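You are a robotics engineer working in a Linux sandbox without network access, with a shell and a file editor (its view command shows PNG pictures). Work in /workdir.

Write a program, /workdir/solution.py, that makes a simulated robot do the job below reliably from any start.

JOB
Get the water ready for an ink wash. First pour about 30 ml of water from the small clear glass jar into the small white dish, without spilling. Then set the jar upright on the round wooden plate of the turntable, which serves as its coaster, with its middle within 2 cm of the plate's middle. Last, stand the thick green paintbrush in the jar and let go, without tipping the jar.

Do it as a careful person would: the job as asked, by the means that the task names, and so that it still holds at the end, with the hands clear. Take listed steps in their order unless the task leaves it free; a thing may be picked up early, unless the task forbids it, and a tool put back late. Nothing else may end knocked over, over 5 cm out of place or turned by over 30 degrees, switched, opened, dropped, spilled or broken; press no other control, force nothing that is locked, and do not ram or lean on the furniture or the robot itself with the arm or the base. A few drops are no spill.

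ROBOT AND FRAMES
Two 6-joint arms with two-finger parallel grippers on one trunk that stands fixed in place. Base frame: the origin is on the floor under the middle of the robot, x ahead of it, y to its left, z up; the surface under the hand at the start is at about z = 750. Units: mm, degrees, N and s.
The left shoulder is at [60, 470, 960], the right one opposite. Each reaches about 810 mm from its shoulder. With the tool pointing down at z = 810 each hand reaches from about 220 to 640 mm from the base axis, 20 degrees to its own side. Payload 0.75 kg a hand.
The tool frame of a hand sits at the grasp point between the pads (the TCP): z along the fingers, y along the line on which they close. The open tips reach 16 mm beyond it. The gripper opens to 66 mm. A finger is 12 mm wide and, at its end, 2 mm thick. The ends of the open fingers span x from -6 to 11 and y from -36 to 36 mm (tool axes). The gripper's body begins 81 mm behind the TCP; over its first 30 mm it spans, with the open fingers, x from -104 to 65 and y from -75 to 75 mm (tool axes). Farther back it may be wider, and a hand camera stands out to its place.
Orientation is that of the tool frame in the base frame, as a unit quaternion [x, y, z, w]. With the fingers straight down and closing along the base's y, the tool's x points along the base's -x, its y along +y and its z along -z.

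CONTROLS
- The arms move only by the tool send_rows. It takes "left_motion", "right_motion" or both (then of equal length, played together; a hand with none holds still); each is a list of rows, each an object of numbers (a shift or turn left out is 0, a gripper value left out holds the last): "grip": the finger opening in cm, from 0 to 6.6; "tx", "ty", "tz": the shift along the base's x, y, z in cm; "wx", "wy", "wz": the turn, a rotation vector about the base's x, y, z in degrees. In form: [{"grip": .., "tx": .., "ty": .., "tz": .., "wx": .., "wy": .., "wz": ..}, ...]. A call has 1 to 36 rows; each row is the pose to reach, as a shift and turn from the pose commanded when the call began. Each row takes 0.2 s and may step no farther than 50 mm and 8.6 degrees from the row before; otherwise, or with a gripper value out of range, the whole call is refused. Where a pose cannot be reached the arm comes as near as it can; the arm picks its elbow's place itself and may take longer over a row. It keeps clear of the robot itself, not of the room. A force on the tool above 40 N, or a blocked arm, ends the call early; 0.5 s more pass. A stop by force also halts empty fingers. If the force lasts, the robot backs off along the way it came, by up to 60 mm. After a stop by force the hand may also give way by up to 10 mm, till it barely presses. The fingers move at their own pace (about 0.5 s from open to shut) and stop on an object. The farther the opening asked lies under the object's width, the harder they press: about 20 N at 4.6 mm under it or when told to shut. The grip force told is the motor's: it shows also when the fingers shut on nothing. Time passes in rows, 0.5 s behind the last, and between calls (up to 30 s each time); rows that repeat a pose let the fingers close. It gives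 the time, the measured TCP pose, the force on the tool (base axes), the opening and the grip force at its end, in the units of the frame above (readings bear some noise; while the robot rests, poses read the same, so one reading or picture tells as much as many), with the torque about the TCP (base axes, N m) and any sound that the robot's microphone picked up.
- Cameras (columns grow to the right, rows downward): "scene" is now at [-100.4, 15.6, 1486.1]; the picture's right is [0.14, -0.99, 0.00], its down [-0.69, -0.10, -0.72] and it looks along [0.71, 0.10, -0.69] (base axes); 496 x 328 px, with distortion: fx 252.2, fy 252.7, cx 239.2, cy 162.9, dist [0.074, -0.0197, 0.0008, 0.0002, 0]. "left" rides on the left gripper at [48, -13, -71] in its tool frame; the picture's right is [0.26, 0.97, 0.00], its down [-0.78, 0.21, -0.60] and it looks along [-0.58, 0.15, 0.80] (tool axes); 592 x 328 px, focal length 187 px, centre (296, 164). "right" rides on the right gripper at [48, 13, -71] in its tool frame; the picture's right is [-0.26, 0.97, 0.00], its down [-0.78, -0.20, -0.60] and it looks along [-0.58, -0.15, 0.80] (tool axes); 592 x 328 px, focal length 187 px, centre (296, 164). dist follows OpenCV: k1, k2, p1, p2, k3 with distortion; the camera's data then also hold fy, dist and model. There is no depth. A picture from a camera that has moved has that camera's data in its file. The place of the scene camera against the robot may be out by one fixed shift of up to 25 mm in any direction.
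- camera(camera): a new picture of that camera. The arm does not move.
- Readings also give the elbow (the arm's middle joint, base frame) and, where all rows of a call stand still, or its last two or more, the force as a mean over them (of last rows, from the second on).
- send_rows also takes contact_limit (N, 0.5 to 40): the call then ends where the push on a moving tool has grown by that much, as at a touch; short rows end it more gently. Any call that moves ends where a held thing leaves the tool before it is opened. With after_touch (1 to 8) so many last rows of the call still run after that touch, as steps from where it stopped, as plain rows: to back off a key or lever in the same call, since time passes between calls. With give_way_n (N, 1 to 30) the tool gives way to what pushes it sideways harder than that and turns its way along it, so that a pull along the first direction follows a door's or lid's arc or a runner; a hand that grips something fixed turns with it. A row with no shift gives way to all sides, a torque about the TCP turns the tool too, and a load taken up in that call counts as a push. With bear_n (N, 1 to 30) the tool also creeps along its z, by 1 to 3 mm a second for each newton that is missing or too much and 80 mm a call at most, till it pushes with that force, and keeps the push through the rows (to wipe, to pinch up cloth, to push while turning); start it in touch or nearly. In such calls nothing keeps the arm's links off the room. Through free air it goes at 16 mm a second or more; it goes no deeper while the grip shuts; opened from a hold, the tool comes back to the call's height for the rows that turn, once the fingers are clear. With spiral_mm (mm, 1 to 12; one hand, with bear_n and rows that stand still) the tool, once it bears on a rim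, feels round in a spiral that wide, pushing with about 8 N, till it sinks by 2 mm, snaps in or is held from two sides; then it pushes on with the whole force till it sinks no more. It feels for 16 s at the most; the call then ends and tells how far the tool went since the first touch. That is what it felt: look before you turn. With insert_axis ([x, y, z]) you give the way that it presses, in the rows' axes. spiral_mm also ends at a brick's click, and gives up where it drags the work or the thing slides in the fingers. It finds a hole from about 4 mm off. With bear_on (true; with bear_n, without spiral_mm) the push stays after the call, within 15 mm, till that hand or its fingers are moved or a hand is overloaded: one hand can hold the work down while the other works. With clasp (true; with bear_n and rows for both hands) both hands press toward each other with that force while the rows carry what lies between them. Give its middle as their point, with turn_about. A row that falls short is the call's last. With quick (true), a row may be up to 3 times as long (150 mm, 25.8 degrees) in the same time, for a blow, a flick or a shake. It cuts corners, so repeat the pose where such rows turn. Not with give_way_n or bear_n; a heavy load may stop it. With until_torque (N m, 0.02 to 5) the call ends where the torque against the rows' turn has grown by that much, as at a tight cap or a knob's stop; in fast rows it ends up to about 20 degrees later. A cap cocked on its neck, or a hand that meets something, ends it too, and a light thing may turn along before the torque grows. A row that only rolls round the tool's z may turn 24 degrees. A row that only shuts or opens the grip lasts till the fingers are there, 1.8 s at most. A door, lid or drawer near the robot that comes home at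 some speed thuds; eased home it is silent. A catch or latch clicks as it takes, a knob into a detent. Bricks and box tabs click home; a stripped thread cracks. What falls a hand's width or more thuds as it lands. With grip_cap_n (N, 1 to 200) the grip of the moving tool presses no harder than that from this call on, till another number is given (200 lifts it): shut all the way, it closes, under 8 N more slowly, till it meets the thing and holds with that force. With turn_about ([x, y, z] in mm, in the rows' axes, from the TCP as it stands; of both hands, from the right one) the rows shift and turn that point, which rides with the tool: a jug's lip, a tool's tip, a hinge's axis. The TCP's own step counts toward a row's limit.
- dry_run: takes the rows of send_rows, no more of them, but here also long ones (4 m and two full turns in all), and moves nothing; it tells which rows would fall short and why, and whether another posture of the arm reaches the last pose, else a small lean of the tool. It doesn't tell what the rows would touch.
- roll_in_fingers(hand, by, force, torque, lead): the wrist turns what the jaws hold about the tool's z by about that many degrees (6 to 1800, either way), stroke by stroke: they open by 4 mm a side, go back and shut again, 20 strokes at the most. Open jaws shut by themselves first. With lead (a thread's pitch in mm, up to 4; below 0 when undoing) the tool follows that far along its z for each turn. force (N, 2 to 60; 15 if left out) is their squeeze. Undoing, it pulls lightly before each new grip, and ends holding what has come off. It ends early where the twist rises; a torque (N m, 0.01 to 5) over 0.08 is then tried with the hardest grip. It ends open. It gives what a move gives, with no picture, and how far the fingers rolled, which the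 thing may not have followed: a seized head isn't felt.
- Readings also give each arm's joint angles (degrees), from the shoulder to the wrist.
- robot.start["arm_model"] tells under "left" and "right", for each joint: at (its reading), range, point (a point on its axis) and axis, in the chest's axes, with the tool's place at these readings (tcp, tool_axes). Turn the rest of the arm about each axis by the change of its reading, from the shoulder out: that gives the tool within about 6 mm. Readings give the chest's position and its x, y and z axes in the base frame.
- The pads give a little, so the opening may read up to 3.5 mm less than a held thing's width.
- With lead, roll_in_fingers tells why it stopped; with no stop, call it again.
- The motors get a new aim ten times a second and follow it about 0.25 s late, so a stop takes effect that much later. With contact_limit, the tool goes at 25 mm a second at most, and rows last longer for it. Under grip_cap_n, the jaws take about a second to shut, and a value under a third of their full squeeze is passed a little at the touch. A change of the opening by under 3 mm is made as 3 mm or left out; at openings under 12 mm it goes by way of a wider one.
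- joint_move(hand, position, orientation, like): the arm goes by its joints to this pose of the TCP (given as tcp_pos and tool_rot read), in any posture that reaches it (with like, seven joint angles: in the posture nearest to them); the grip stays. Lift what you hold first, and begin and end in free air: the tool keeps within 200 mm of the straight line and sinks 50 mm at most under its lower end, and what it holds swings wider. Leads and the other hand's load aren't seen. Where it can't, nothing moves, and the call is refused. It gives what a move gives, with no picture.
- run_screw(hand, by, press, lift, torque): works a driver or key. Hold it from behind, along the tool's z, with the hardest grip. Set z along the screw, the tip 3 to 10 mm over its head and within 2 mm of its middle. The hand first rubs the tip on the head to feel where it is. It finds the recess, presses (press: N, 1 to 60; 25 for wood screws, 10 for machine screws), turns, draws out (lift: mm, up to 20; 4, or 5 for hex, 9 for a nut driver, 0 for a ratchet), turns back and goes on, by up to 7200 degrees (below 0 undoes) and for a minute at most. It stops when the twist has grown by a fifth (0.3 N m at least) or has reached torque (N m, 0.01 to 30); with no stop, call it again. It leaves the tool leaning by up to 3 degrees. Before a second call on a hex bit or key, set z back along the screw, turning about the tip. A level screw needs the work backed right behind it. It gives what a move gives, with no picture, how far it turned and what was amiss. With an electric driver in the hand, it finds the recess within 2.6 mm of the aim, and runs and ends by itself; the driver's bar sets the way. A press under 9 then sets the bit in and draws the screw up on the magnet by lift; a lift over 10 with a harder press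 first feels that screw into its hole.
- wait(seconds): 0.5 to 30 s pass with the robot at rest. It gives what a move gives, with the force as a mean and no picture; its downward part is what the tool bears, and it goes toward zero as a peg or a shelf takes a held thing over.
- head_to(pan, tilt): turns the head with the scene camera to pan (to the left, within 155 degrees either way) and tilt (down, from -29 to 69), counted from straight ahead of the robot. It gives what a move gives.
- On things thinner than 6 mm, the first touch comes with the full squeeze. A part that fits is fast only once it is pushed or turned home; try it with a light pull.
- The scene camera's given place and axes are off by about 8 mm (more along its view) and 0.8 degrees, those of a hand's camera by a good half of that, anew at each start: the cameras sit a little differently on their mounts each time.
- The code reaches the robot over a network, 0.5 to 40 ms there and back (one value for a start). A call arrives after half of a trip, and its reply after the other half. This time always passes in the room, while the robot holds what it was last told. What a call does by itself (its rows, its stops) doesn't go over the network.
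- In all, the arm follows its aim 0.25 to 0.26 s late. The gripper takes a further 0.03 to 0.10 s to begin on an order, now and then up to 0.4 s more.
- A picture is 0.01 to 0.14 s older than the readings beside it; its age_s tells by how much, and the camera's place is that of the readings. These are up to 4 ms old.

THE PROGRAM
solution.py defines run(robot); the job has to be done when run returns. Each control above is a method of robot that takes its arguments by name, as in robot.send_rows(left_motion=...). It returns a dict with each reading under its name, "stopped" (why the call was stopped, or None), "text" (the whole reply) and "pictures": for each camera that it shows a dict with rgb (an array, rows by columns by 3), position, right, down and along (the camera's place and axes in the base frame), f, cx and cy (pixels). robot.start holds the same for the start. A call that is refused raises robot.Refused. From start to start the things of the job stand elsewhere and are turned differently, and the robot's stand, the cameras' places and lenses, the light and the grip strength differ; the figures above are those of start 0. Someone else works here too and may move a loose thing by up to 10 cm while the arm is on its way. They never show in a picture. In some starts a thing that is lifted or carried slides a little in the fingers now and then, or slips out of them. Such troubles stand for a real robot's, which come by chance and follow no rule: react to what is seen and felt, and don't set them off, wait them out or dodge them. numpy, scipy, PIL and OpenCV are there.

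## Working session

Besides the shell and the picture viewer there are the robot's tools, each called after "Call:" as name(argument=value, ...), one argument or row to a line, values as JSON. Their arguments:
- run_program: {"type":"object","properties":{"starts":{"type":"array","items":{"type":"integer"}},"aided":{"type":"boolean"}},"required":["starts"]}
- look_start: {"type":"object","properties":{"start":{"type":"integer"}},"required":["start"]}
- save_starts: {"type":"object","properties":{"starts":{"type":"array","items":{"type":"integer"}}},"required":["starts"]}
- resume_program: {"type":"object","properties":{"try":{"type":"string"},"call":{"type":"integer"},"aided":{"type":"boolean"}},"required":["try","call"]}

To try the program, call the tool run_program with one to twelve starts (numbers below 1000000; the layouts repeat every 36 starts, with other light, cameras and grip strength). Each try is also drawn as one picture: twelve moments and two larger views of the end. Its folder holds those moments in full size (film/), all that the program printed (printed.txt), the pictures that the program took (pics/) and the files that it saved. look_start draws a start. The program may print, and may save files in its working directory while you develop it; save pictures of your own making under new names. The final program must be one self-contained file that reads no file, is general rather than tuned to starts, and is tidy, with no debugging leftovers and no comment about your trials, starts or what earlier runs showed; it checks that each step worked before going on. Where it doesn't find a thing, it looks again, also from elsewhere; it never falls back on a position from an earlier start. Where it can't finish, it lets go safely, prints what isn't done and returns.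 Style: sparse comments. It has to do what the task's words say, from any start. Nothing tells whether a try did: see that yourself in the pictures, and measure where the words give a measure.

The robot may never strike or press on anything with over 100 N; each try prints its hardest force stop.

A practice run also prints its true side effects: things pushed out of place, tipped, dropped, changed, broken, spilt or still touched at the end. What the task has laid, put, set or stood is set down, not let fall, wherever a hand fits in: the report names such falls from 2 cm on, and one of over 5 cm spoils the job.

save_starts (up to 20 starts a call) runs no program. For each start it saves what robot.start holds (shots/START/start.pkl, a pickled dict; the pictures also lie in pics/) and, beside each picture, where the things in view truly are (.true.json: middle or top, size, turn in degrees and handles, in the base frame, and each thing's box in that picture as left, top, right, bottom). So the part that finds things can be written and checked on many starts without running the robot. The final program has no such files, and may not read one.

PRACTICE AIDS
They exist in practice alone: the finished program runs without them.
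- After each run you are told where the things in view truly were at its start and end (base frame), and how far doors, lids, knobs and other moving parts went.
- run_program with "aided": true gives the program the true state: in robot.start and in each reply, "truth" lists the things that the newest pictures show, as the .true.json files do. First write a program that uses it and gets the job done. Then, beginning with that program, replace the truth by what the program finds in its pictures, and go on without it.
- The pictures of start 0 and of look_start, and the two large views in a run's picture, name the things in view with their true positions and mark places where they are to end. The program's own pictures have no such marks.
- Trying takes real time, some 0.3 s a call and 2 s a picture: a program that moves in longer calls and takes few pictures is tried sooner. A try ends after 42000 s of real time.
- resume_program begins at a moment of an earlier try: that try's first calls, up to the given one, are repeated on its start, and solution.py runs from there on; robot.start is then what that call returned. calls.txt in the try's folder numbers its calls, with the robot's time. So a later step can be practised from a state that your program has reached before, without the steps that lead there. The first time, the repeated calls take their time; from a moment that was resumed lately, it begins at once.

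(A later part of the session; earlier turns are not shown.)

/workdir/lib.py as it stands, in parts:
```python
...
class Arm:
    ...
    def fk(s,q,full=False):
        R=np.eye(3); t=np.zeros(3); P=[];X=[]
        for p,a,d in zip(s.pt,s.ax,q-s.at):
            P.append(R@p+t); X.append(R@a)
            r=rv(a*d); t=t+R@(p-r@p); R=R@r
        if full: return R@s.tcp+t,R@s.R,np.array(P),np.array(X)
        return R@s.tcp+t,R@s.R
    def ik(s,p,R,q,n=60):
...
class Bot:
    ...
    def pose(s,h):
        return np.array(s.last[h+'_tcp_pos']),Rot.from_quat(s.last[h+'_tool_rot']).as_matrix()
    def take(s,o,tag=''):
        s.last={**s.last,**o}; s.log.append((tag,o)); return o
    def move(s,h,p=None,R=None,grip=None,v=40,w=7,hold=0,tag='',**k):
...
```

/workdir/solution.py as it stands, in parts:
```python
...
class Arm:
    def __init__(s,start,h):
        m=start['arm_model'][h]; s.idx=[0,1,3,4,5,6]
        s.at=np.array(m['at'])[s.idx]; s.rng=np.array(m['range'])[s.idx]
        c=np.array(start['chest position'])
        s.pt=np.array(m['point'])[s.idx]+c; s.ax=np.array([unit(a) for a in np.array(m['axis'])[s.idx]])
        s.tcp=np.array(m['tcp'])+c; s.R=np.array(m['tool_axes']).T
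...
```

View /workdir/v/a.png

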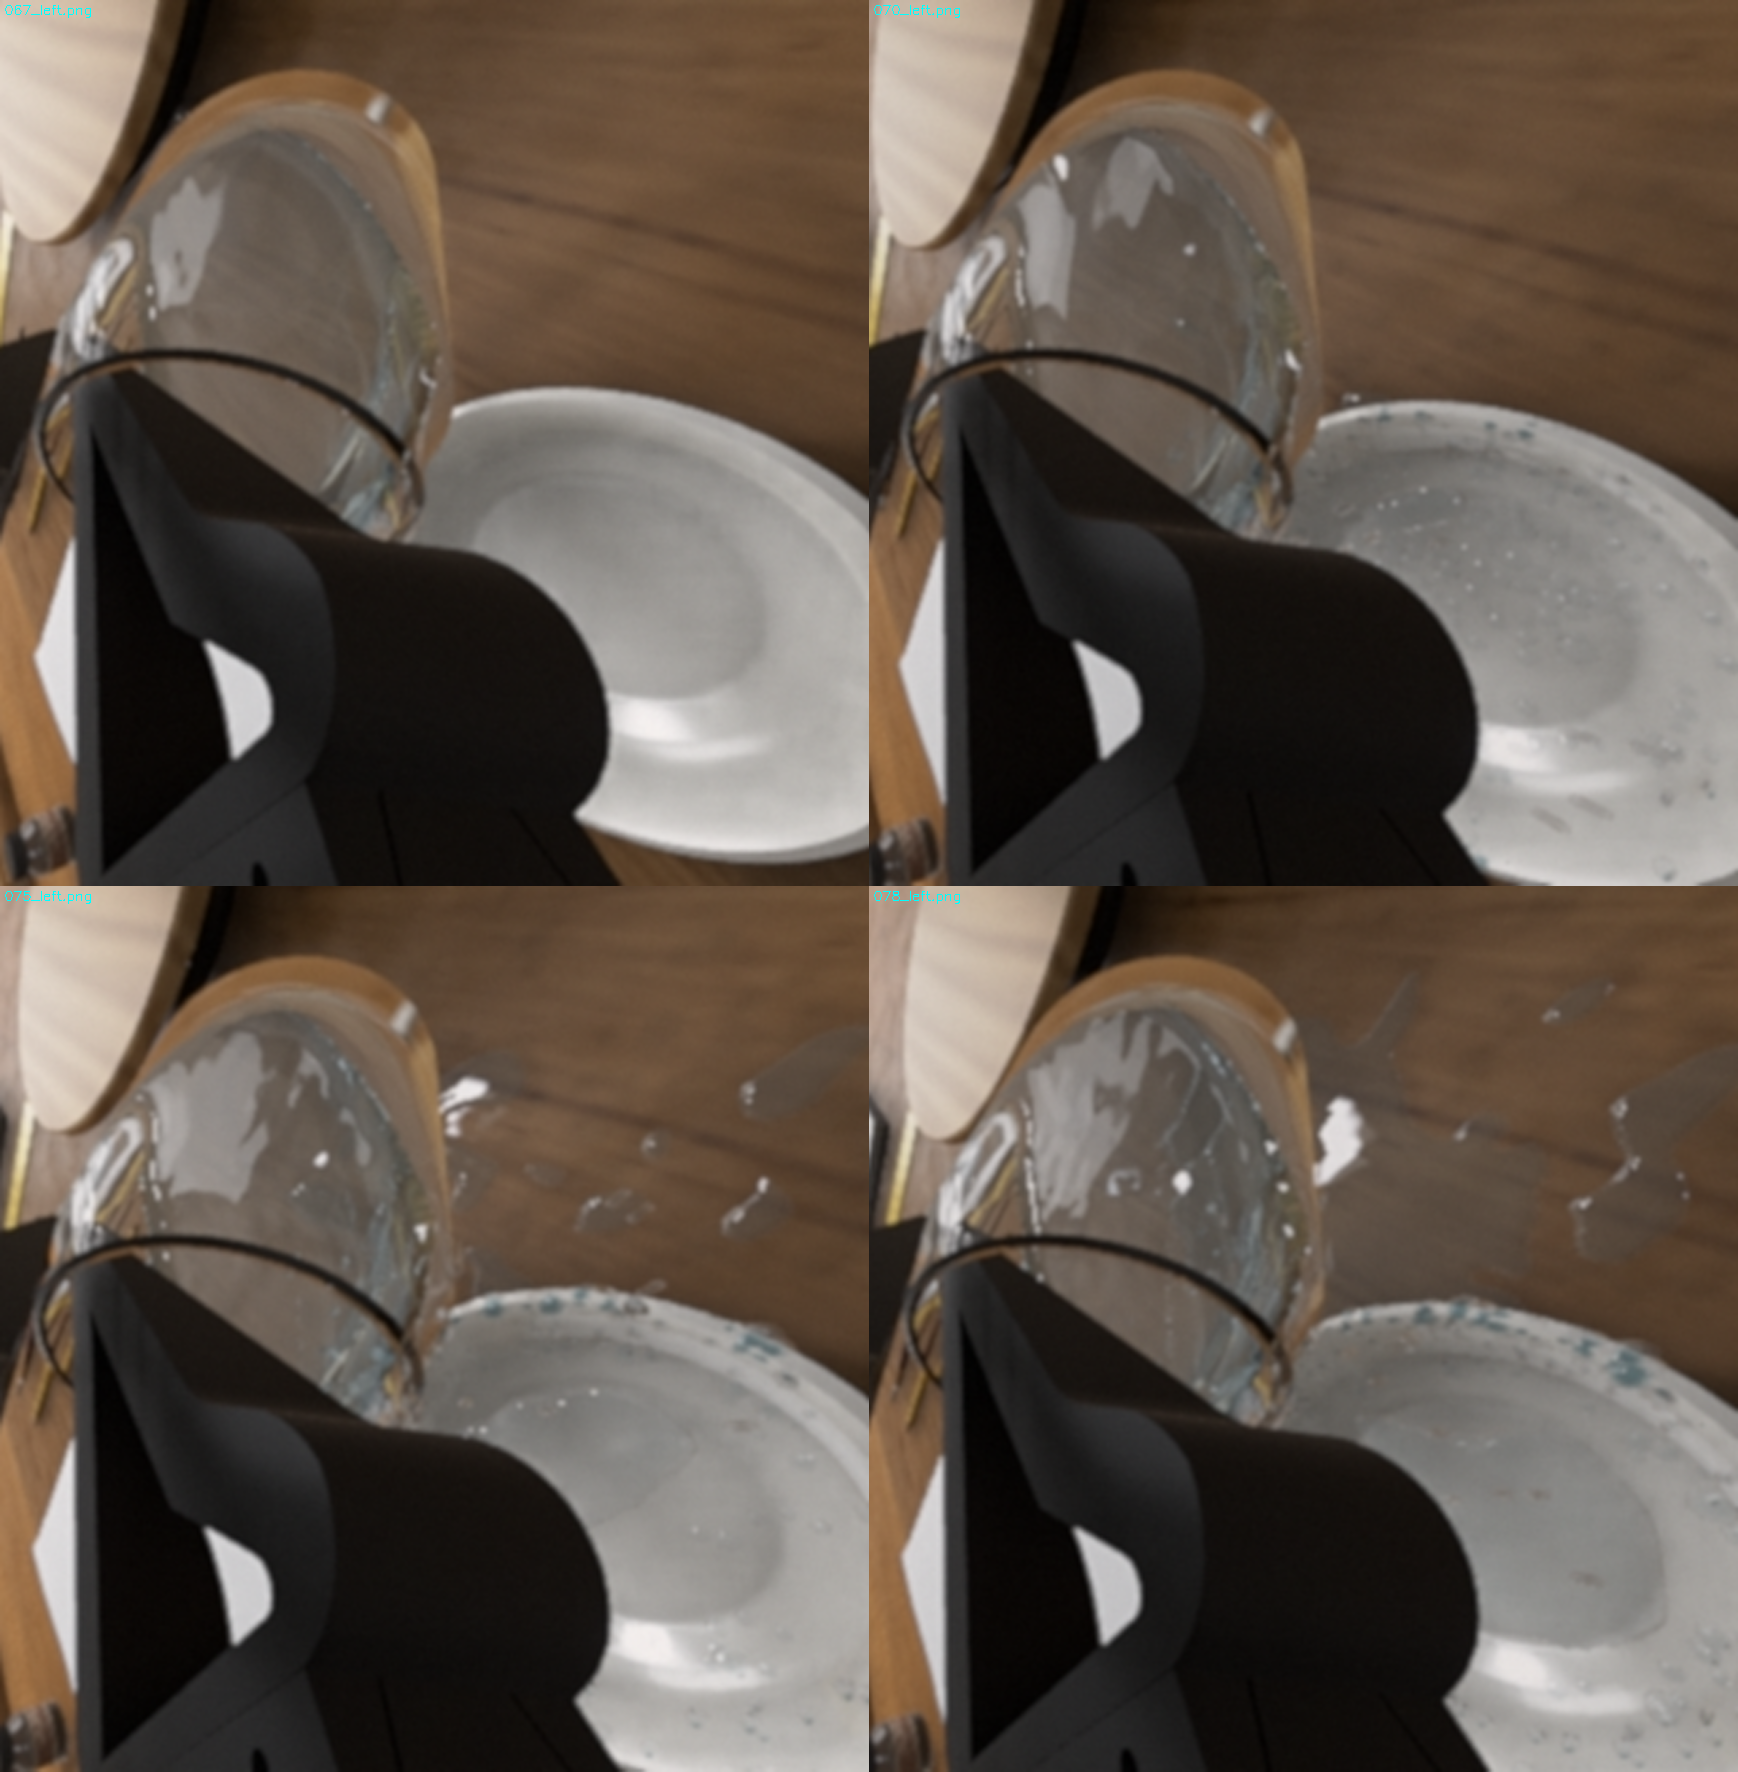

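View /workdir/v/b.png

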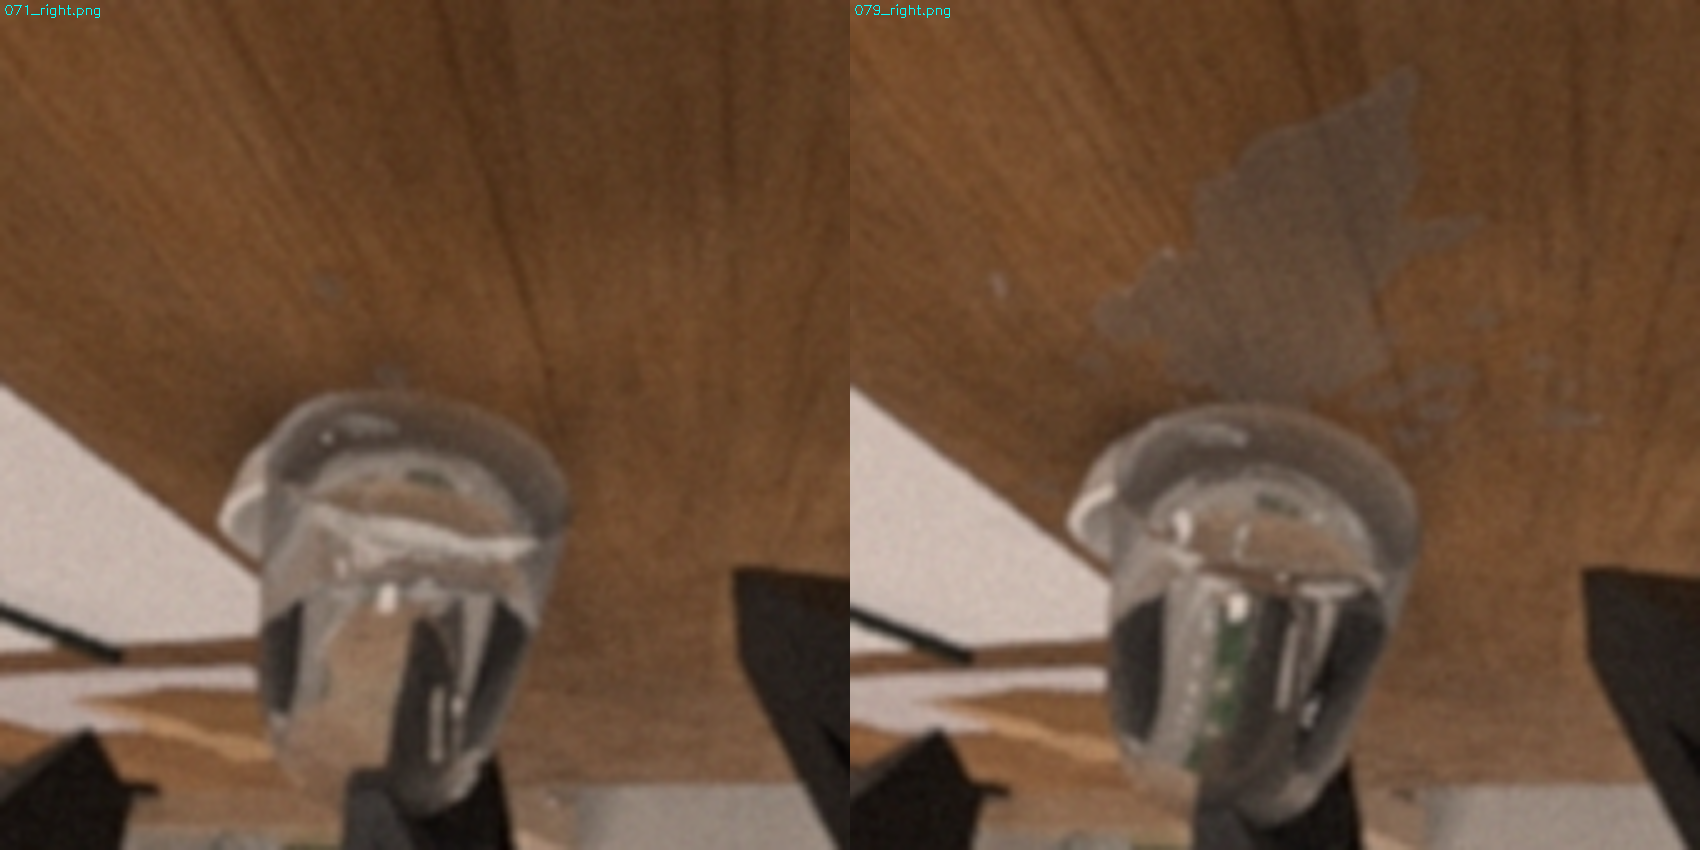

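```bash
cd /workdir; cat > ex4.py <<'E'
def run(robot):
    b=Bot(robot); arm=Arm(robot.start,'left')
    rng=np.random.default_rng(0); D=[]
    pc,Rc=b.pose('left')
    def cmd(p,R,hold=0):
        nonlocal pc,Rc
        d=p-pc; t=np.degrees(Rot.from_matrix(R@Rc.T).as_rotvec())
        n=int(max(2,np.ceil(np.linalg.norm(d)/20),np.ceil(np.linalg.norm(t)/4)))
        rows=[dict(zip(['tx','ty','tz','wx','wy','wz'],map(float,np.r_[d/10*i/n,t*i/n]))) for i in list(range(1,n+1))+[n]*hold]
        o=robot.send_rows(left_motion=rows); b.take(o); pc,Rc=p,R
        D.append((p,R,o))
    b.move('right',[350,-330,1050],tag='away')
    for q0 in ([40,20,85,0,50,0],[15,38,80,65,60,-40],[45,45,45,10,35,0]):
        q=np.array(q0,float)
        cmd(*arm.fk(q))
        for j in range(6):
            for s in (1,-1):
                for k in range(7):
                    q[j]+=s*.8; cmd(*arm.fk(q))
        D.append((pc,Rc,robot.wait(seconds=3)))
        for k in range(15):
            q=np.array(q0)+rng.normal(0,2.5,6); cmd(*arm.fk(q))
    pickle.dump((robot.start,D),open('id.pkl','wb'))
E
cat lib.py ex4.py > solution.py; python3 - <<'E'
from lib import *
s=pickle.load(open('shots/0/start.pkl','rb')); a=Arm(s,'left')
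for q in ([40,20,85,0,50,0],[15,38,80,65,60,-40],[45,45,45,10,35,0],[46.8, 29.4, 95.1, -3.2, 30.6, 5.8],[6.7, 46.5, 82.8, 81.6, 75.8, -43.6]): print(a.fk(np.array(q,float))[0])
E
```

```text
[468.10356865 127.60029312 963.10565351]
[551.03705341 176.11458419 907.81179995]
[ 553.4904596   -51.61854174 1017.47749616]
[427.3347669   87.17140445 841.39359096]
[544.97018544 220.18276087 880.73215621]
```

Call:
run_program(
  starts=[0,1],
)

```text
start 0: the program ran to its end; ended at 307 s after 304 calls; force stops 0; side effects: none; picture: runs/006_start0/film.png
truly, at the start (base frame, mm): water jar middle [446.0, 110.0, 794.0], turned -104.0 degrees; mixing dish middle [560.0, 257.0, 765.0], turned -76.0 degrees; turntable top [470.0, -50.0, 795.0], turned -90.0 degrees; ink brush middle [470.0, -200.0, 756.0], turned -90.0 degrees; turntable plate middle [470.0, -50.0, 788.0], turned to -0.0 degrees (shut 0.0, open 360.0)
truly, at the end (base frame, mm): water jar middle [446.0, 110.0, 794.0], turned -104.0 degrees; mixing dish middle [560.0, 257.0, 765.0], turned -76.0 degrees; turntable top [470.0, -50.0, 795.0], turned -90.0 degrees; ink brush middle [470.0, -200.0, 756.0], turned -90.0 degrees; turntable plate middle [470.0, -50.0, 788.0], turned to -0.0 degrees (shut 0.0, open 360.0); graphite pencil middle [766.0, -23.0, 754.0], turned -2.0 degrees; dip pen middle [765.0, -77.0, 754.0], turned 95.0 degrees; ink brush middle [775.0, -134.0, 754.0], turned -95.0 degrees; ruler middle [760.0, -205.0, 751.0], turned 2.0 degrees; drawing sheet middle [800.0, 246.0, 750.0], its own corners [[652.0, 451.0, 750.0], [650.0, 40.0, 758.0], [948.0, 40.0, 754.0], [948.0, 460.0, 754.0]], 100% lying open
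truly, parts that move: turntable plate turns from 0 (shut) to 360 (open) degrees: -0 at the start, -0 to -0 on the way, -0 at the end
away right t 1.7 [352.1, -325.6, 1050.7] err [2.1 4.4 0.7] F [13.0, 7.4, 2.9] w 66.0 0.1 [26.3, -5.8, 0.0, 98.4, 0.1, 88.2, 26.1] None []

start 1: the program ran to its end; ended at 312 s after 304 calls; force stops 0; side effects: none; picture: runs/006_start1/film.png
truly, at the start (base frame, mm): water jar middle [373.0, 127.0, 794.0], turned 153.0 degrees; mixing dish middle [558.0, 302.0, 765.0], turned -18.0 degrees; turntable top [470.0, -100.0, 795.0], turned -90.0 degrees; ink brush middle [470.0, -250.0, 756.0], turned -90.0 degrees; turntable plate middle [470.0, -100.0, 788.0], turned to -0.0 degrees (shut 0.0, open 360.0)
truly, at the end (base frame, mm): water jar middle [373.0, 127.0, 794.0], turned 153.0 degrees; mixing dish middle [558.0, 302.0, 765.0], turned -18.0 degrees; turntable top [470.0, -100.0, 795.0], turned -90.0 degrees; ink brush middle [470.0, -250.0, 756.0], turned -90.0 degrees; turntable plate middle [470.0, -100.0, 788.0], turned to -0.0 degrees (shut 0.0, open 360.0); dip pen middle [765.0, -127.0, 754.0], turned 95.0 degrees; ink brush middle [775.0, -184.0, 754.0], turned -95.0 degrees; ruler middle [760.0, -255.0, 751.0], turned 2.0 degrees; drawing sheet middle [800.0, 196.0, 750.0], its own corners [[652.0, 401.0, 750.0], [650.0, -10.0, 758.0], [948.0, -10.0, 754.0], [948.0, 410.0, 754.0]], 100% lying open
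truly, parts that move: turntable plate turns from 0 (shut) to 360 (open) degrees: -0 at the start, -0 to -0 on the way, -0 at the end
away right t 1.9 [352.1, -326.9, 1052.6] err [2.1 3.1 2.6] F [12.8, 7.0, 4.8] w 66.0 0.0 [25.9, -5.8, 0.0, 98.2, 0.3, 88.5, 25.8] None []
```

```bash
cd /workdir; cat > t3.py <<'E'
from lib import *
import matplotlib
E
python3 -c "import matplotlib" ; cat > t3.py <<'E'
from lib import *
np.set_printoptions(precision=2,suppress=True,linewidth=200)
st,D=pickle.load(open('runs/006_start0/id.pkl','rb')); a=Arm(st,'left')
for k,(p,R,o) in enumerate(D):
    q=np.array(o['left_joint angles'])[a.idx]
    qc,e=a.ik(p,R,q)
    t,_,P,X=a.fk(q,True)
    F=np.array(o['left_contact_force']);T=np.array(o['left_ft_torque'])
    tau=np.cross(X,(t-P)/1000)@F+X@T
    if k<101 : print(k,qc,qc-q,tau,o['time'])
E
python3 t3.py
```

```text
0 [40. 20. 85.  0. 50. -0.] [ 0.4  1.  -0.6 -1.2 -0.3  1.1] [ 0.38 -2.81 -2.7   0.02 -0.72 -0.05] 4.6
1 [40.8  19.99 85.02 -0.   49.98  0.01] [ 0.5   0.89 -0.88 -1.2   0.18  1.11] [-0.25 -2.98 -3.08  0.03 -0.87  0.02] 5.5
2 [41.6  19.99 85.02 -0.   49.98  0.01] [ 0.5   0.89 -0.88 -1.2   0.18  1.11] [ 0.01 -1.06  0.76 -0.01  0.9  -0.01] 6.4
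3 [42.4  19.99 85.01 -0.   49.98  0.  ] [ 0.4   0.89 -0.89 -1.    0.18  0.9 ] [-0.73 -0.87  0.98 -0.12  0.97  0.06] 7.3
4 [43.2  19.99 85.01 -0.   49.98  0.01] [ 0.5   0.79 -0.89 -1.    0.18  1.01] [-0.2  -0.38  1.48 -0.12  1.17 -0.02] 8.3
5 [44.   20.   85.01 -0.   49.99  0.  ] [ 0.3   0.8  -0.89 -0.8   0.19  0.6 ] [-0.24 -1.14  0.97 -0.01  1.05  0.04] 9.2
6 [44.8 20.  85.   0.  50.  -0. ] [ 0.6  0.6 -0.9 -1.2 -0.1  1.1] [-0.09  1.09  4.93 -0.14  2.8  -0.  ] 10.1
7 [45.6 20.  85.   0.  50.  -0. ] [ 0.7  0.6 -0.9 -1.6 -0.1  1.5] [-0.06 -0.65  0.92 -0.09  0.95 -0.03] 11.0
8 [44.8 20.  85.  -0.  50.   0. ] [ 0.4  0.6 -0.9 -1.5  0.3  1.5] [ 0.44 -0.1   1.38  0.19  0.8   0.06] 11.9
9 [44. 20. 85.  0. 50. -0.] [ 0.2  0.6 -0.9 -1.4 -0.   1.3] [ 0.43  0.01  2.65  0.14  1.66 -0.  ] 12.8
10 [43.2 20.  85.   0.  50.  -0. ] [ 0.3  0.5 -0.8 -1.7 -0.   1.7] [ 0.26 -0.49  1.46 -0.03  1.41 -0.05] 13.7
11 [42.4 20.  85.   0.  50.  -0. ] [ 0.3  0.5 -0.8 -1.3 -0.   1.2] [ 0.11 -0.37  1.82 -0.14  1.47 -0.11] 14.6
12 [41.6 20.  85.   0.  50.  -0. ] [ 0.2  0.5 -0.8 -1.3  0.1  1.4] [-0.41  1.73  4.94 -0.06  2.63  0.04] 15.5
13 [40.8 20.  85.   0.  50.  -0. ] [ 0.4  0.5 -0.7 -1.5 -0.1  1.5] [ 0.33 -0.03  2.53 -0.1   1.8  -0.14] 16.4
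14 [40. 20. 85. -0. 50.  0.] [ 0.2  0.5 -0.7 -1.4  0.4  1.3] [ 0.31 -0.94  0.21  0.15  0.37  0.02] 17.4
15 [40.  20.8 85.  -0.  50.   0. ] [ 0.3  0.8 -0.8 -1.4  0.4  1.3] [ 0.85 -0.44  1.62  0.16  1.08 -0.03] 18.3
16 [40.  21.6 85.  -0.  50.   0. ] [ 0.3  1.  -0.8 -1.4  0.4  1.3] [ 0.07 -1.88 -1.2   0.03 -0.2   0.02] 19.2
17 [40.  22.4 85.  -0.  50.   0. ] [ 0.3  0.9 -0.9 -1.2  0.4  1.3] [-0.08 -2.09 -0.46  0.06  0.24  0.01] 20.1
18 [40.  23.2 85.  -0.  50.   0. ] [ 0.4  1.  -0.9 -1.5  0.3  1.3] [ 0.6  -1.54 -0.12  0.07  0.2  -0.05] 21.0
19 [40. 24. 85. -0. 50.  0.] [ 0.4  1.  -0.9 -1.5  0.4  1.3] [ 1.09 -2.76 -1.85  0.27 -0.34 -0.02] 21.9
20 [40.  24.8 85.  -0.  50.   0. ] [ 0.4  1.  -1.  -1.2  0.4  1.3] [-0.47 -0.76  1.41 -0.01  0.99  0.07] 22.8
21 [40.  25.6 85.  -0.  50.   0. ] [ 0.4  1.1 -1.  -1.2  0.4  1.3] [-0.24 -2.58 -1.75 -0.06 -0.18 -0.05] 23.7
22 [40.  24.8 85.   0.  50.  -0. ] [ 0.4  0.2 -1.  -1.5  0.1  1.5] [ 0.12 -0.37 -0.59 -0.06 -0.32 -0.03] 24.6
23 [40. 24. 85.  0. 50. -0.] [ 0.5 -0.5 -1.  -1.5  0.1  1.5] [ 0.    0.6  -1.59  0.09 -1.2   0.04] 25.5
24 [40.  23.2 85.   0.  50.  -0. ] [ 0.5 -1.3 -1.  -1.5  0.1  1.5] [-0.19  1.77 -1.11  0.04 -1.39  0.02] 26.4
25 [40.  22.4 85.   0.  50.  -0. ] [ 0.5 -1.4 -1.  -1.4  0.1  1.5] [-0.1   3.08  0.52  0.09 -0.88  0.08] 27.3
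26 [40.  21.6 85.   0.  50.  -0. ] [ 0.4 -1.6 -0.9 -1.  -0.   0.9] [-0.35  3.12  0.44 -0.03 -0.62  0.04] 28.2
27 [40.  20.8 85.   0.  50.   0. ] [ 0.3 -1.5 -0.9 -1.  -0.   0.7] [ 0.6   3.5   1.46  0.08 -0.32 -0.04] 29.2
28 [40. 20. 85.  0. 50.  0.] [ 0.3 -1.5 -0.9 -1.1  0.1  0.8] [ 0.47  3.43  0.82  0.02 -0.78 -0.04] 30.1
29 [40.  20.  85.8  0.  50.  -0. ] [ 0.4 -1.2 -0.8 -1.6  0.2  1.5] [-0.16  0.38 -5.02 -0.06 -3.31 -0.01] 31.0
30 [40.  20.  86.6  0.  50.  -0. ] [ 0.4 -1.2 -0.6 -1.6  0.3  1.6] [ 0.07  0.02 -5.    0.16 -3.19  0.06] 31.9
31 [40.  20.  87.4  0.  50.  -0. ] [ 0.4 -1.2 -0.5 -1.2  0.3  1.5] [-0.31 -0.01 -4.97  0.08 -3.43  0.07] 32.8
32 [40.  20.  88.2  0.  50.  -0. ] [ 0.5 -1.1 -0.7 -1.4  0.3  1.4] [ 0.26  0.19 -4.69  0.01 -3.17 -0.04] 33.7
33 [40. 20. 89.  0. 50. -0.] [ 0.5 -1.1 -0.4 -1.4  0.1  1.3] [-0.1   0.6  -4.42  0.08 -3.46  0.03] 34.6
34 [40.  20.  89.8  0.  50.  -0. ] [ 0.5 -1.1 -0.6 -1.4  0.3  1.4] [-0.08  0.17 -3.91  0.12 -2.73  0.06] 35.5
35 [40.  20.  90.6  0.  50.  -0. ] [ 0.5 -1.1 -0.4 -1.4  0.1  1.4] [-0.11 -0.1  -4.73  0.1  -3.31  0.06] 36.4
36 [40.  20.  89.8  0.  50.  -0. ] [ 0.5 -1.  -1.2 -1.4  0.1  1.4] [-0.05  3.17  1.69  0.01  0.03 -0.  ] 37.3
37 [40. 20. 89.  0. 50. -0.] [ 0.4 -1.  -1.2 -1.2 -0.   1.3] [-0.14  3.89  3.08  0.04  0.56  0.04] 38.2
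38 [40.  20.  88.2  0.  50.  -0. ] [ 0.4 -1.  -1.2 -1.2 -0.1  1.3] [-0.33  3.13  2.    0.02  0.51  0.08] 39.1
39 [40.  20.  87.4  0.  50.  -0. ] [ 0.4 -1.  -1.4 -1.3 -0.   1.3] [ 0.01  3.16  2.71 -0.11  0.98 -0.04] 40.1
40 [40.  20.  86.6  0.  50.  -0. ] [ 0.4 -0.9 -1.6 -1.1  0.1  1.3] [-0.4   4.01  3.16 -0.07  0.89  0.03] 41.0
41 [40.  20.  85.8  0.  50.  -0. ] [ 0.4 -0.9 -1.4 -1.2  0.2  1.3] [-0.02  3.04  2.82 -0.14  0.97 -0.06] 41.9
42 [40. 20. 85.  0. 50. -0.] [ 0.4 -0.9 -1.  -1.3 -0.   1.3] [ 0.01  3.66  3.82 -0.12  1.2  -0.03] 42.8
43 [40.  20.  85.   0.8 50.  -0. ] [ 0.4 -0.9 -1.  -1.   0.2  1.3] [-0.    1.45 -0.73 -0.1  -0.92 -0.06] 43.7
44 [40.  20.  85.   1.6 50.  -0. ] [ 0.4 -0.9 -1.  -0.9  0.2  1.1] [-0.02  0.65 -1.51 -0.14 -0.99 -0.11] 44.6
45 [40.  20.  85.   2.4 50.  -0. ] [ 0.4 -0.8 -1.  -1.1  0.2  1.3] [-0.02  0.74 -1.4  -0.04 -1.03 -0.02] 45.5
46 [40.  20.  85.   3.2 50.  -0. ] [ 0.4 -0.8 -0.9 -1.3  0.1  1.3] [ 0.35  1.15 -0.58 -0.02 -0.51 -0.07] 46.4
47 [40. 20. 85.  4. 50. -0.] [ 0.4 -0.8 -0.9 -0.8  0.1  0.9] [ 0.24  2.69  2.37 -0.15  0.53 -0.1 ] 47.3
48 [40.  20.  85.   4.8 50.  -0. ] [ 0.4 -0.8 -0.9 -1.1  0.2  1.2] [-0.27 -0.39 -4.08 -0.02 -2.42 -0.03] 48.2
49 [40.  20.  85.   5.6 50.  -0. ] [ 0.4 -0.8 -0.9 -0.7  0.2  0.8] [-0.16  2.15  0.92 -0.15 -0.32 -0.06] 49.1
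50 [40.  20.  85.   4.8 50.  -0. ] [ 0.4 -0.8 -0.9 -1.5 -0.   1.3] [ 0.06  2.05  0.74  0.   -0.4   0.02] 50.0
51 [40. 20. 85.  4. 50.  0.] [ 0.4 -0.7 -0.9 -1.6  0.3  1.3] [-0.86  0.07 -3.97  0.03 -2.52  0.1 ] 51.0
52 [40.  20.  85.   3.2 50.   0. ] [ 0.4 -0.7 -0.9 -1.5  0.3  1.1] [-0.8   0.94 -0.61 -0.16 -0.9   0.01] 52.0
53 [40.  20.  85.   2.4 50.   0. ] [ 0.4 -0.7 -0.9 -1.4  0.3  1.1] [-0.07  0.6  -1.98  0.17 -1.68  0.09] 52.9
54 [40.  20.  85.   1.6 50.   0. ] [ 0.4 -0.7 -0.9 -1.3  0.3  0.9] [-0.47  1.7   0.14 -0.06 -0.61  0.02] 53.8
55 [40.  20.  85.   0.8 50.   0. ] [ 0.4 -0.7 -0.9 -1.5  0.3  1.1] [ 0.02  1.06 -0.41  0.13 -0.81  0.07] 54.7
56 [40. 20. 85. -0. 50.  0.] [ 0.4 -0.7 -0.9 -1.5  0.2  1.1] [ 0.08  2.31  1.15  0.07 -0.17  0.03] 55.7
57 [40.  20.  85.  -0.  50.8  0. ] [ 0.4 -0.6 -0.9 -1.2  0.7  1.1] [-0.09  0.35 -2.26 -0.12 -1.92 -0.06] 56.6
58 [40.  20.  85.  -0.  51.6  0. ] [ 0.4 -0.6 -0.9 -1.2  0.5  1.1] [-0.4   1.18 -1.28 -0.03 -1.53  0.06] 57.5
59 [40.  20.  85.  -0.  52.4  0. ] [ 0.4 -0.6 -0.9 -1.2  0.3  1. ] [0.04 2.25 1.84 0.03 0.27 0.01] 58.4
60 [40.  20.  85.  -0.  53.2  0. ] [ 0.4 -0.6 -0.9 -1.2  0.4  1. ] [ 0.18  2.11  1.35  0.08 -0.03  0.04] 59.3
61 [40. 20. 85. -0. 54.  0.] [ 0.4 -0.6 -0.9 -1.2  0.4  1. ] [-0.03  1.16 -0.74  0.05 -1.14  0.03] 60.2
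62 [40.  20.  85.  -0.  54.8  0. ] [ 0.4 -0.6 -0.9 -1.2  0.6  1. ] [-0.02  1.5   0.31  0.08 -0.49  0.07] 61.1
63 [40.  20.  85.  -0.  55.6  0. ] [ 0.4 -0.5 -0.9 -1.2  0.4  1. ] [ 0.18  1.52  0.53  0.11 -0.41  0.04] 62.1
64 [40.  20.  85.   0.  54.8  0. ] [ 0.4 -0.5 -0.9 -1.2  0.2  1. ] [ 0.2   0.08 -1.8   0.21 -1.02  0.07] 63.0
65 [40. 20. 85.  0. 54. -0.] [ 0.4 -0.5 -0.9 -1.2 -0.   1. ] [-0.31 -0.07 -2.1   0.03 -1.2   0.09] 63.9
66 [40.  20.  85.   0.  53.2 -0. ] [ 0.4 -0.5 -0.9 -1.2 -0.   1. ] [-0.62  0.02 -1.78 -0.08 -0.99  0.06] 64.8
67 [40.  20.  85.   0.  52.4 -0. ] [ 0.4 -0.5 -0.9 -1.1 -0.2  1. ] [-0.05  1.67  1.2   0.08  0.4   0.06] 65.7
68 [40.  20.  85.   0.  51.6 -0. ] [ 0.4 -0.5 -0.9 -1.2 -0.4  1.1] [-0.03  1.61  1.02  0.07  0.43  0.04] 66.6
69 [40.  20.  85.   0.  50.8 -0. ] [ 0.4 -0.5 -0.9 -1.3 -0.2  1.1] [-0.17  0.53 -0.84 -0.12 -0.49 -0.03] 67.5
70 [40. 20. 85.  0. 50. -0.] [ 0.4 -0.5 -0.8 -1.3 -0.2  1.1] [-0.36  0.96  0.8  -0.01  0.51  0.06] 68.4
71 [40.  20.  85.   0.  50.   0.8] [ 0.4 -0.5 -0.8 -1.  -0.   1.3] [-0.79  0.26 -0.9  -0.15 -0.53  0.03] 69.3
72 [40.  20.  85.   0.  50.   1.6] [ 0.4 -0.4 -0.8 -1.3  0.1  1.6] [-0.17  1.72  1.31 -0.12  0.11 -0.04] 70.2
73 [40.  20.  85.   0.  50.   2.4] [ 0.4 -0.4 -0.8 -1.2 -0.   1.3] [-0.49  2.09  2.47 -0.04  0.89  0.07] 71.2
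74 [40.  20.  85.   0.  50.   3.2] [ 0.4 -0.4 -0.8 -1.2 -0.   1.3] [-0.09  1.05  0.51 -0.09 -0.13 -0.05] 72.1
75 [40. 20. 85.  0. 50.  4.] [ 0.4 -0.4 -0.8 -1.2 -0.   1.5] [ 0.28  2.03  2.54 -0.05  0.88 -0.1 ] 73.0
76 [40.  20.  85.   0.  50.   4.8] [ 0.4 -0.4 -0.8 -1.  -0.   1.1] [-0.33  0.35 -0.25 -0.01 -0.4   0.04] 73.9
77 [40.  20.  85.   0.  50.   5.6] [ 0.4 -0.4 -0.8 -1.  -0.   1.2] [-0.01  0.85 -0.26 -0.04 -0.41 -0.03] 74.8
78 [40.  20.  85.   0.  50.   4.8] [ 0.4 -0.4 -0.8 -1.   0.2  0.8] [-0.35 -0.91 -3.48 -0.15 -1.84 -0.01] 75.7
79 [40. 20. 85. -0. 50.  4.] [ 0.4 -0.4 -0.8 -1.   0.3  0.9] [-0.1   0.88 -0.65  0.02 -1.01  0.04] 76.6
80 [40.  20.  85.   0.  50.   3.2] [ 0.4 -0.4 -0.8 -0.9  0.3  0.9] [-0.91  0.37 -2.5  -0.21 -1.92  0.05] 77.5
81 [40.  20.  85.   0.  50.   2.4] [ 0.4 -0.4 -0.8 -1.   0.3  1. ] [ 0.32  1.02 -0.84  0.02 -1.02 -0.04] 78.5
82 [40.  20.  85.  -0.  50.   1.6] [ 0.4 -0.4 -0.8 -1.   0.3  0.5] [-0.53  0.89  0.85  0.01  0.08  0.11] 79.4
83 [40.  20.  85.  -0.  50.   0.8] [ 0.4 -0.3 -0.8 -1.   0.2  0.6] [ 0.    0.74 -0.68 -0.06 -0.87  0.01] 80.3
84 [40. 20. 85. -0. 50.  0.] [ 0.4 -0.3 -0.8 -1.1  0.2  0.6] [-0.38  0.85  0.29  0.04 -0.14  0.1 ] 81.2
85 [40. 20. 85. -0. 50.  0.] [ 0.3 -0.3 -0.8 -1.1  0.2  0.6] [-0.02  0.84  0.28  0.14 -0.12  0.11] 84.8
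86 [40.31 19.67 86.6   0.26 48.66  0.9 ] [ 0.41 -0.63 -0.3  -0.94 -0.14  1.3 ] [-0.45 -1.15 -4.12 -0.17 -2.19 -0.07] 85.7
87 [43.26 22.37 83.24 -3.16 48.44  0.1 ] [ 0.46  0.87 -1.56 -1.46  0.34  1.1 ] [-0.75  0.95  5.13 -0.01  3.29  0.1 ] 86.7
88 [34.19 19.45 81.89 -1.83 48.64 -0.79] [ 0.29 -1.15 -1.91 -1.43  0.44  1.21] [ 0.28  4.01  2.37 -0.01  0.59 -0.05] 88.2
89 [41.03 22.6  84.7   3.41 48.31  0.88] [ 0.53  0.9  -0.7  -1.09  0.11  1.28] [-0.19 -3.15 -2.71 -0.17 -0.59 -0.14] 89.7
90 [42.26 20.23 83.14 -2.3  48.86  0.55] [ 0.66 -1.47 -0.86 -1.7   0.26  0.95] [-0.39  3.91  3.35  0.12  0.86  0.16] 90.6
91 [37.48 19.48 84.6   1.35 50.54  0.89] [ 0.08 -1.72 -0.2  -0.65  0.34  0.99] [-0.12  0.92 -4.48 -0.14 -3.67 -0.09] 91.5
92 [38.37 19.68 86.96  3.73 46.85  3.78] [ 0.57 -1.32 -0.34 -1.07 -0.35  1.38] [-0.55 -0.14 -4.82 -0.18 -2.99 -0.12] 92.4
93 [43.36 21.95 85.66 -0.78 53.64  4.9 ] [ 0.56  0.95 -1.54 -1.28  0.54  1.  ] [-0.57  1.47  5.54 -0.12  3.13  0.02] 93.5
94 [44.5  23.29 85.89 -3.02 49.99  1.64] [ 0.6   1.29 -1.31 -1.52  0.29  0.94] [-0.11 -2.08 -0.46  0.17  0.58  0.14] 94.5
95 [36.78 20.99 86.07  1.74 47.04 -1.65] [ 0.18 -1.11 -0.83 -1.06 -0.36  0.85] [-0.04  2.64  1.66 -0.12  0.5  -0.03] 95.8
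96 [38.91 17.08 89.35 -1.24 50.82 -0.65] [ 0.51 -1.52 -0.05 -1.34  0.22  1.05] [-0.22  0.97 -4.32  0.04 -3.49  0.06] 96.7
97 [43.96 23.3  86.58 -5.51 50.13  1.71] [ 0.46  1.1  -1.62 -1.61  0.03  1.31] [-0.72  1.35  5.29 -0.01  3.41  0.05] 97.8
98 [42.51 18.46 89.56 -3.3  48.35  2.34] [-0.09 -1.34 -0.24 -0.8  -0.35  0.84] [ 0.22  0.16 -4.9  -0.13 -3.23 -0.09] 98.8
99 [40.12 25.01 85.47 -1.58 49.06 -2.73] [ 0.32  1.11 -1.63 -1.48  0.36  1.17] [ 0.36  1.4   5.23 -0.03  2.91 -0.08] 99.9
100 [36.81 21.58 86.45  3.24 48.11  4.22] [ 0.21 -1.32 -0.75 -0.96  0.11  1.62] [ 0.24  0.88 -4.05 -0.03 -2.92 -0.14] 101.2Traceback (most recent call last):
  File "<string>", line 1, in <module>
    import matplotlib
ModuleNotFoundError: No module named 'matplotlib'
```

```bash
cd /workdir; python3 - <<'E'
import pickle
s=pickle.load(open('shots/0/start.pkl','rb'))
open('model0.py','w').write('MODEL0='+repr({'arm_model':s['arm_model'],'chest position':s['chest position']})+'\n')
E
cat > lib.py <<'E'
import numpy as np, pickle
from scipy.spatial.transform import Rotation as Rot
np.set_printoptions(precision=1,suppress=True,linewidth=200)
A=lambda *v: np.array(v,float)
Z=A(0,0,1)
def unit(v): v=np.asarray(v,float); return v/np.linalg.norm(v)
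def rv(v): return Rot.from_rotvec(np.radians(np.asarray(v,float))).as_matrix()
def vr(R): return np.degrees(Rot.from_matrix(R).as_rotvec())
def frame(z,x):
    z=unit(z); x=np.asarray(x,float); x=unit(x-z*(x@z)); return np.stack([x,np.cross(z,x),z],1)
DB=A(.15,1.25,.6,.25,.25,.25)
class Arm:
    def __init__(s,start,h):
        if 'arm_model' not in start: start=MODEL0
        m=start['arm_model'][h]; s.idx=[0,1,3,4,5,6]
        s.at=np.array(m['at'])[s.idx]; s.rng=np.array(m['range'])[s.idx]
        c=np.array(start['chest position'])
        s.pt=np.array(m['point'])[s.idx]+c; s.ax=np.array([unit(a) for a in np.array(m['axis'])[s.idx]])
        s.tcp=np.array(m['tcp'])+c; s.R=Rot.from_matrix(np.array(m['tool_axes']).T).as_matrix()
        s.play=np.zeros(6)
    def fk(s,q,full=False):
        R=np.eye(3); t=np.zeros(3); P=[];X=[]
        rs=Rot.from_rotvec(np.radians(s.ax*(q-s.at)[:,None])).as_matrix()
        for p,a,r in zip(s.pt,s.ax,rs):
            P.append(R@p+t); X.append(R@a)
            t=t+R@(p-r@p); R=R@r
        if full: return R@s.tcp+t,R@s.R,np.array(P),np.array(X)
        return R@s.tcp+t,R@s.R
    def ik(s,p,R,q,n=60):
        q=np.array(q,float)
        for _ in range(n):
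            a,B,P,X=s.fk(q,True)
            e=np.r_[p-a,200*Rot.from_matrix(R@B.T).as_rotvec()]
            if np.linalg.norm(e)<.05: break
            J=np.r_[np.cross(X,a-P).T,200*X.T]
            d=np.degrees(J.T@np.linalg.solve(J@J.T+25*np.eye(6),e))
            d*=min(1,15/np.abs(d).max())
            q=np.clip(q+d,s.rng[:,0],s.rng[:,1])
        return q,np.linalg.norm(e)
class Bot:
    def __init__(s,r):
        s.r=r; s.last=dict(r.start); s.log=[]; s.arm={h:Arm(r.start,h) for h in ('left','right')}
    def q(s,h): return np.array(s.last[h+'_joint angles'])[s.arm[h].idx]
    def pose(s,h):
        return np.array(s.last[h+'_tcp_pos']),Rot.from_quat(s.last[h+'_tool_rot']).as_matrix()
    def take(s,o,tag=''):
        s.last={**s.last,**o}; s.log.append((tag,o)); return o
    def path(s,h,poses,grip=None,tag='',**k):
        arm=s.arm[h]; p0,R0=s.pose(h)
        q0,_=arm.ik(p0,R0,s.q(h)); q=q0; play=arm.play.copy(); stuck=q0.copy()
        pc,Rc=arm.fk(q0+play*DB); rows=[]; prev=np.zeros(6)
        for p,R in poses:
            q,e=arm.ik(p,R,q)
            if e>2: print('IK err',e)
            go=np.abs(q-stuck)>.08
            play=np.where(go,np.sign(q-stuck),play); stuck=np.where(go,q,stuck)
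            a,B=arm.fk(q+play*DB)
            row=np.r_[a-pc,vr(B@Rc.T)]
            n=int(max(1,np.ceil(np.linalg.norm((row-prev)[:3])/48),np.ceil(np.linalg.norm(vr(rv(row[3:])@rv(prev[3:]).T))/8.3)))
            for i in range(1,n+1): rows.append(prev+(row-prev)*i/n)
            prev=row
        rows=[dict(zip(['tx','ty','tz','wx','wy','wz'],map(float,np.r_[r[:3]/10,r[3:]]))) for r in rows]
        if grip is not None:
            for r in rows: r['grip']=grip/10
        o=s.r.send_rows(**{h+'_motion':rows},**k); s.take(o,tag)
        q1,_=arm.ik(*s.pose(h),s.q(h))
        arm.play=np.clip(play+(q-q1)/DB,-1,1)
        a,B=s.pose(h)
        print(tag,h[0],'t',o['time'],a,'err',a-p,vr(B@R.T),'F',o[h+'_contact_force'],'w',o[h+'_gripper_width'],o[h+'_grasp_force'],s.q(h),o['stopped'] or '',extra(o) or '')
        return o
    def move(s,h,p=None,R=None,grip=None,v=30,w=6,hold=0,about=None,**k):
        p0,R0=s.pose(h)
        p=p0 if p is None else np.asarray(p,float); R=R0 if R is None else R
        c=np.zeros(3) if about is None else about
        a0=p0+R0@c; d=p+R@c-a0; t=vr(R@R0.T)
        n=int(max(1,np.ceil(np.linalg.norm(p-p0)/v),np.ceil(np.linalg.norm(t)/w)))
        P=[]
        for i in list(range(1,n+1))+[n]*hold:
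            S=rv(t*i/n)@R0; P.append((a0+d*i/n-S@c,S))
        for i in range(0,len(P),28): o=s.path(h,P[i:i+28],grip,**k)
        return o
    def cam(s,c,tag=''):
        o=s.r.camera(camera=c); s.take(o,tag); return o['pictures'][c]
    def wait(s,t):
        o=s.take(s.r.wait(seconds=t),'wait')
        if extra(o): print(extra(o))
    def save(s,n='log.pkl'):
        pickle.dump([('start',s.r.start)]+s.log,open(n,'wb'))
def extra(o): return [x for x in o['text'].split('\n') if not x.startswith(('left','right','chest','head','time'))]
def truth(o):
    t=o['truth']
    if isinstance(t,dict): t=t.get('things',t)
    return {x['name']:x for x in t}
def goto(b,h,p,R=None,tol=2,n=3,**k):
    for i in range(n):
        b.move(h,p,R,**k)
        q,S=b.pose(h)
        if np.linalg.norm(q-p)<tol and (R is None or np.linalg.norm(vr(R@S.T))<.4): break
E
cat > ex3.py <<'E'
def run(robot):
    b=Bot(robot); b.arm['left'].play=A(0,-1,-1,0,1,0)
    dish=A(560,257,779)
    try:
        p,R=b.pose('left')
        d=unit([446-60,110-470,0]); l=np.cross(Z,d)
        up=rv(d*15)@Z
        lip=A(444,120,822)+44*up+29*(rv(d*15)@l)
        off=R.T@(lip-p); print('lip in tool',off)
        goto(b,'left',p+Z*65,R,n=1,v=15)
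        b.move('right',[400,110,860],frame([.6,1,-.9],[-.6,-1,-1]),tag='rlook')
        d2=rv(Z*-20)@unit([dish[0]-60,dish[1]-470,0]); l2=np.cross(Z,d2)
        Y=rv(Z*np.degrees(np.arcsin(np.cross(d,d2)[2])))
        corr=np.zeros(3)
        def at(th,h,x,**k):
            S=rv(-d2*(th+15))@Y@R
            goto(b,'left',dish+Z*h+l2*x-S@off+corr,S,about=off,tag=f'th{th}',**k)
        def look(h,x):
            b.cam('left'); j=truth(b.last)['water jar']; t=np.radians(j['tilt'])
            lip=np.array(j['centre'])+(44*np.sin(t)+29*np.cos(t))*l2+Z*(44*np.cos(t)-29*np.sin(t))
            e=lip-np.array(truth(b.last)['mixing dish']['centre'])-Z*14
            print('  true tilt',j['tilt'],'lip along/side/height',e@l2,e@d2,e[2]); return dish+Z*h+l2*x-lip
        at(0,115,0,v=20,w=3,n=1); b.cam('left','before')
        at(40,85,0,v=20,w=3,n=1)
        corr+=look(85,0)
        at(48,62,5,v=10,w=2,n=2)
        corr+=look(62,5)
        for th in (50,52,54,55,56,57,58,59,60,61):
            at(th,55,5,v=10,w=1,n=1); look(55,5)
            if th>53: b.cam('right')
            b.wait(1.5)
        at(45,65,5,v=10,w=3,n=1); look(65,5)
        at(0,115,0,v=20,w=3,n=1); b.wait(3); b.cam('left','after')
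    finally:
        b.save()
E
cat model0.py lib.py ex3.py > solution.py
```

```text
(no output)
```

Call:
resume_program(
  try="runs/004_start0",
  call=15,
  aided=true,
)

```text
start 0: the program ran to its end; ended at 62 s after 52 calls; force stops 1, the hardest at 40 N; side effects: spilled 10 ml or g; water jar is still touched; something was spilt; picture: runs/007_start0/film.png
truly, at the start (base frame, mm): water jar middle [446.0, 110.0, 794.0], turned -104.0 degrees; mixing dish middle [560.0, 257.0, 765.0], turned -76.0 degrees; turntable top [470.0, -50.0, 795.0], turned -90.0 degrees; ink brush middle [470.0, -200.0, 756.0], turned -90.0 degrees; turntable plate middle [470.0, -50.0, 788.0], turned to -0.0 degrees (shut 0.0, open 360.0)
truly, at the end (base frame, mm): water jar middle [550.0, 238.0, 876.0], turned -106.0 degrees; mixing dish middle [560.0, 257.0, 765.0], turned -77.0 degrees; turntable top [470.0, -50.0, 795.0], turned -90.0 degrees; ink brush middle [470.0, -200.0, 756.0], turned -90.0 degrees; turntable plate middle [470.0, -50.0, 788.0], turned to -0.0 degrees (shut 0.0, open 360.0); drawing sheet middle [800.0, 246.0, 750.0], its own corners [[652.0, 451.0, 750.0], [650.0, 40.0, 758.0], [948.0, 40.0, 754.0], [948.0, 460.0, 754.0]], 100% lying open; drawing pen middle [797.0, 375.0, 756.0], turned -173.0 degrees; graphite pencil middle [766.0, -23.0, 754.0], turned -2.0 degrees; pen cap middle [790.0, 434.0, 758.0], turned -173.0 degrees; dip pen middle [765.0, -77.0, 754.0], turned 95.0 degrees; ink brush middle [775.0, -134.0, 754.0], turned -95.0 degrees; ruler middle [760.0, -205.0, 751.0], turned 2.0 degrees
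truly, parts that move: turntable plate turns from 0 (shut) to 360 (open) degrees: -0 at the start, -0 to -0 on the way, -0 at the end
 lip along/side/height 9.353376330231953 4.910707484043141 75.48195391506522
['stops so far: 1, the hardest at 40 N']
th56 l t 36.9 [555.8 237.6 907.2] err [ 0.  -0.1  0.9] [ 0.  -0.3  0.3] F [-23.8, 1.4, 1.3] w 5.3 19.8 [  5.5  56.4  54.6  67.9  96.3 -32.3]  ['stops so far: 1, the hardest at 40 N']
  true tilt 56 lip along/side/height 8.640744913698153 5.593649908572702 76.5623981486167
['stops so far: 1, the hardest at 40 N']
th57 l t 39.9 [555.4 238.4 906.4] err [-0.9  0.1 -0.4] [ 0.2  0.2 -0.1] F [-27.6, 2.2, 1.0] w 5.3 20.2 [  5.4  57.3  53.6  68.5  97.4 -31.5]  ['stops so far: 1, the hardest at 40 N']
  true tilt 57 lip along/side/height 8.690064307840842 4.1802352773319065 74.64267107024386
['stops so far: 1, the hardest at 40 N']
th58 l t 42.6 [556.7 238.3 906.4] err [-0.2 -0.6 -0.9] [-0.   0.2 -0.3] F [-27.6, 1.8, -0.2] w 5.3 19.7 [  5.3  58.3  52.3  69.3  98.3 -30.8]  ['stops so far: 1, the hardest at 40 N']
  true tilt 58 lip along/side/height 8.628272414270441 5.593649908572735 74.72305283772471
['stops so far: 1, the hardest at 40 N']
th59 l t 45.4 [556.9 239.3 906.8] err [-0.6 -0.2 -1. ] [0.1 0.4 0.1] F [3.2, -0.7, 1.1] w 5.3 20.0 [  5.1  58.5  52.4  70.1  98.6 -30.4]  ['stops so far: 1, the hardest at 40 N']
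  true tilt 59 lip along/side/height 7.91502049937962 4.863177701861437 74.80382357568112
['stops so far: 1, the hardest at 40 N']
th60 l t 48.2 [558.6 240.  909.6] err [ 0.6 -0.1  1.3] [0.  0.  0.3] F [-27.1, 1.2, 1.8] w 5.3 20.0 [  4.9  58.8  51.8  71.   99.  -29.9]  ['stops so far: 1, the hardest at 40 N']
  true tilt 60 lip along/side/height 9.234557711669584 6.324122115283965 76.88526329025126
['stops so far: 1, the hardest at 40 N']
th61 l t 51.2 [558.6 240.4 909.6] err [ 0.  -0.3  0.9] [ 0.2 -0.   0.1] F [4.6, -0.9, 0.9] w 5.3 20.5 [  4.8  59.3  51.3  71.5  99.6 -29.6]  ['stops so far: 1, the hardest at 40 N']
  true tilt 61 lip along/side/height 8.489243621901934 5.593649908572752 75.96765178379633
['stops so far: 1, the hardest at 40 N']
th45 l t 54.9 [549.3 231.9 907.3] err [-0.9  0.1 -2.5] [ 0.   0.5 -0.9] F [28.8, -2.8, -8.0] w 5.3 19.5 [  7.5  51.1  58.7  59.8  91.  -34.8]  ['stops so far: 1, the hardest at 40 N']
  true tilt 45 lip along/side/height 9.756709167376506 3.5448226349839014 83.60660171779818
th0 l t 58.7 [535.5 216.9 921.8] err [-0.   0.9  0.2] [ 0.4  0.5 -1.4] F [23.2, -8.1, -4.9] w 5.3 20.1 [ 20.3  29.9  77.2  24.5  61.  -31.3]  ['stops so far: 1, the hardest at 40 N']
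['stops so far: 1, the hardest at 40 N']
```

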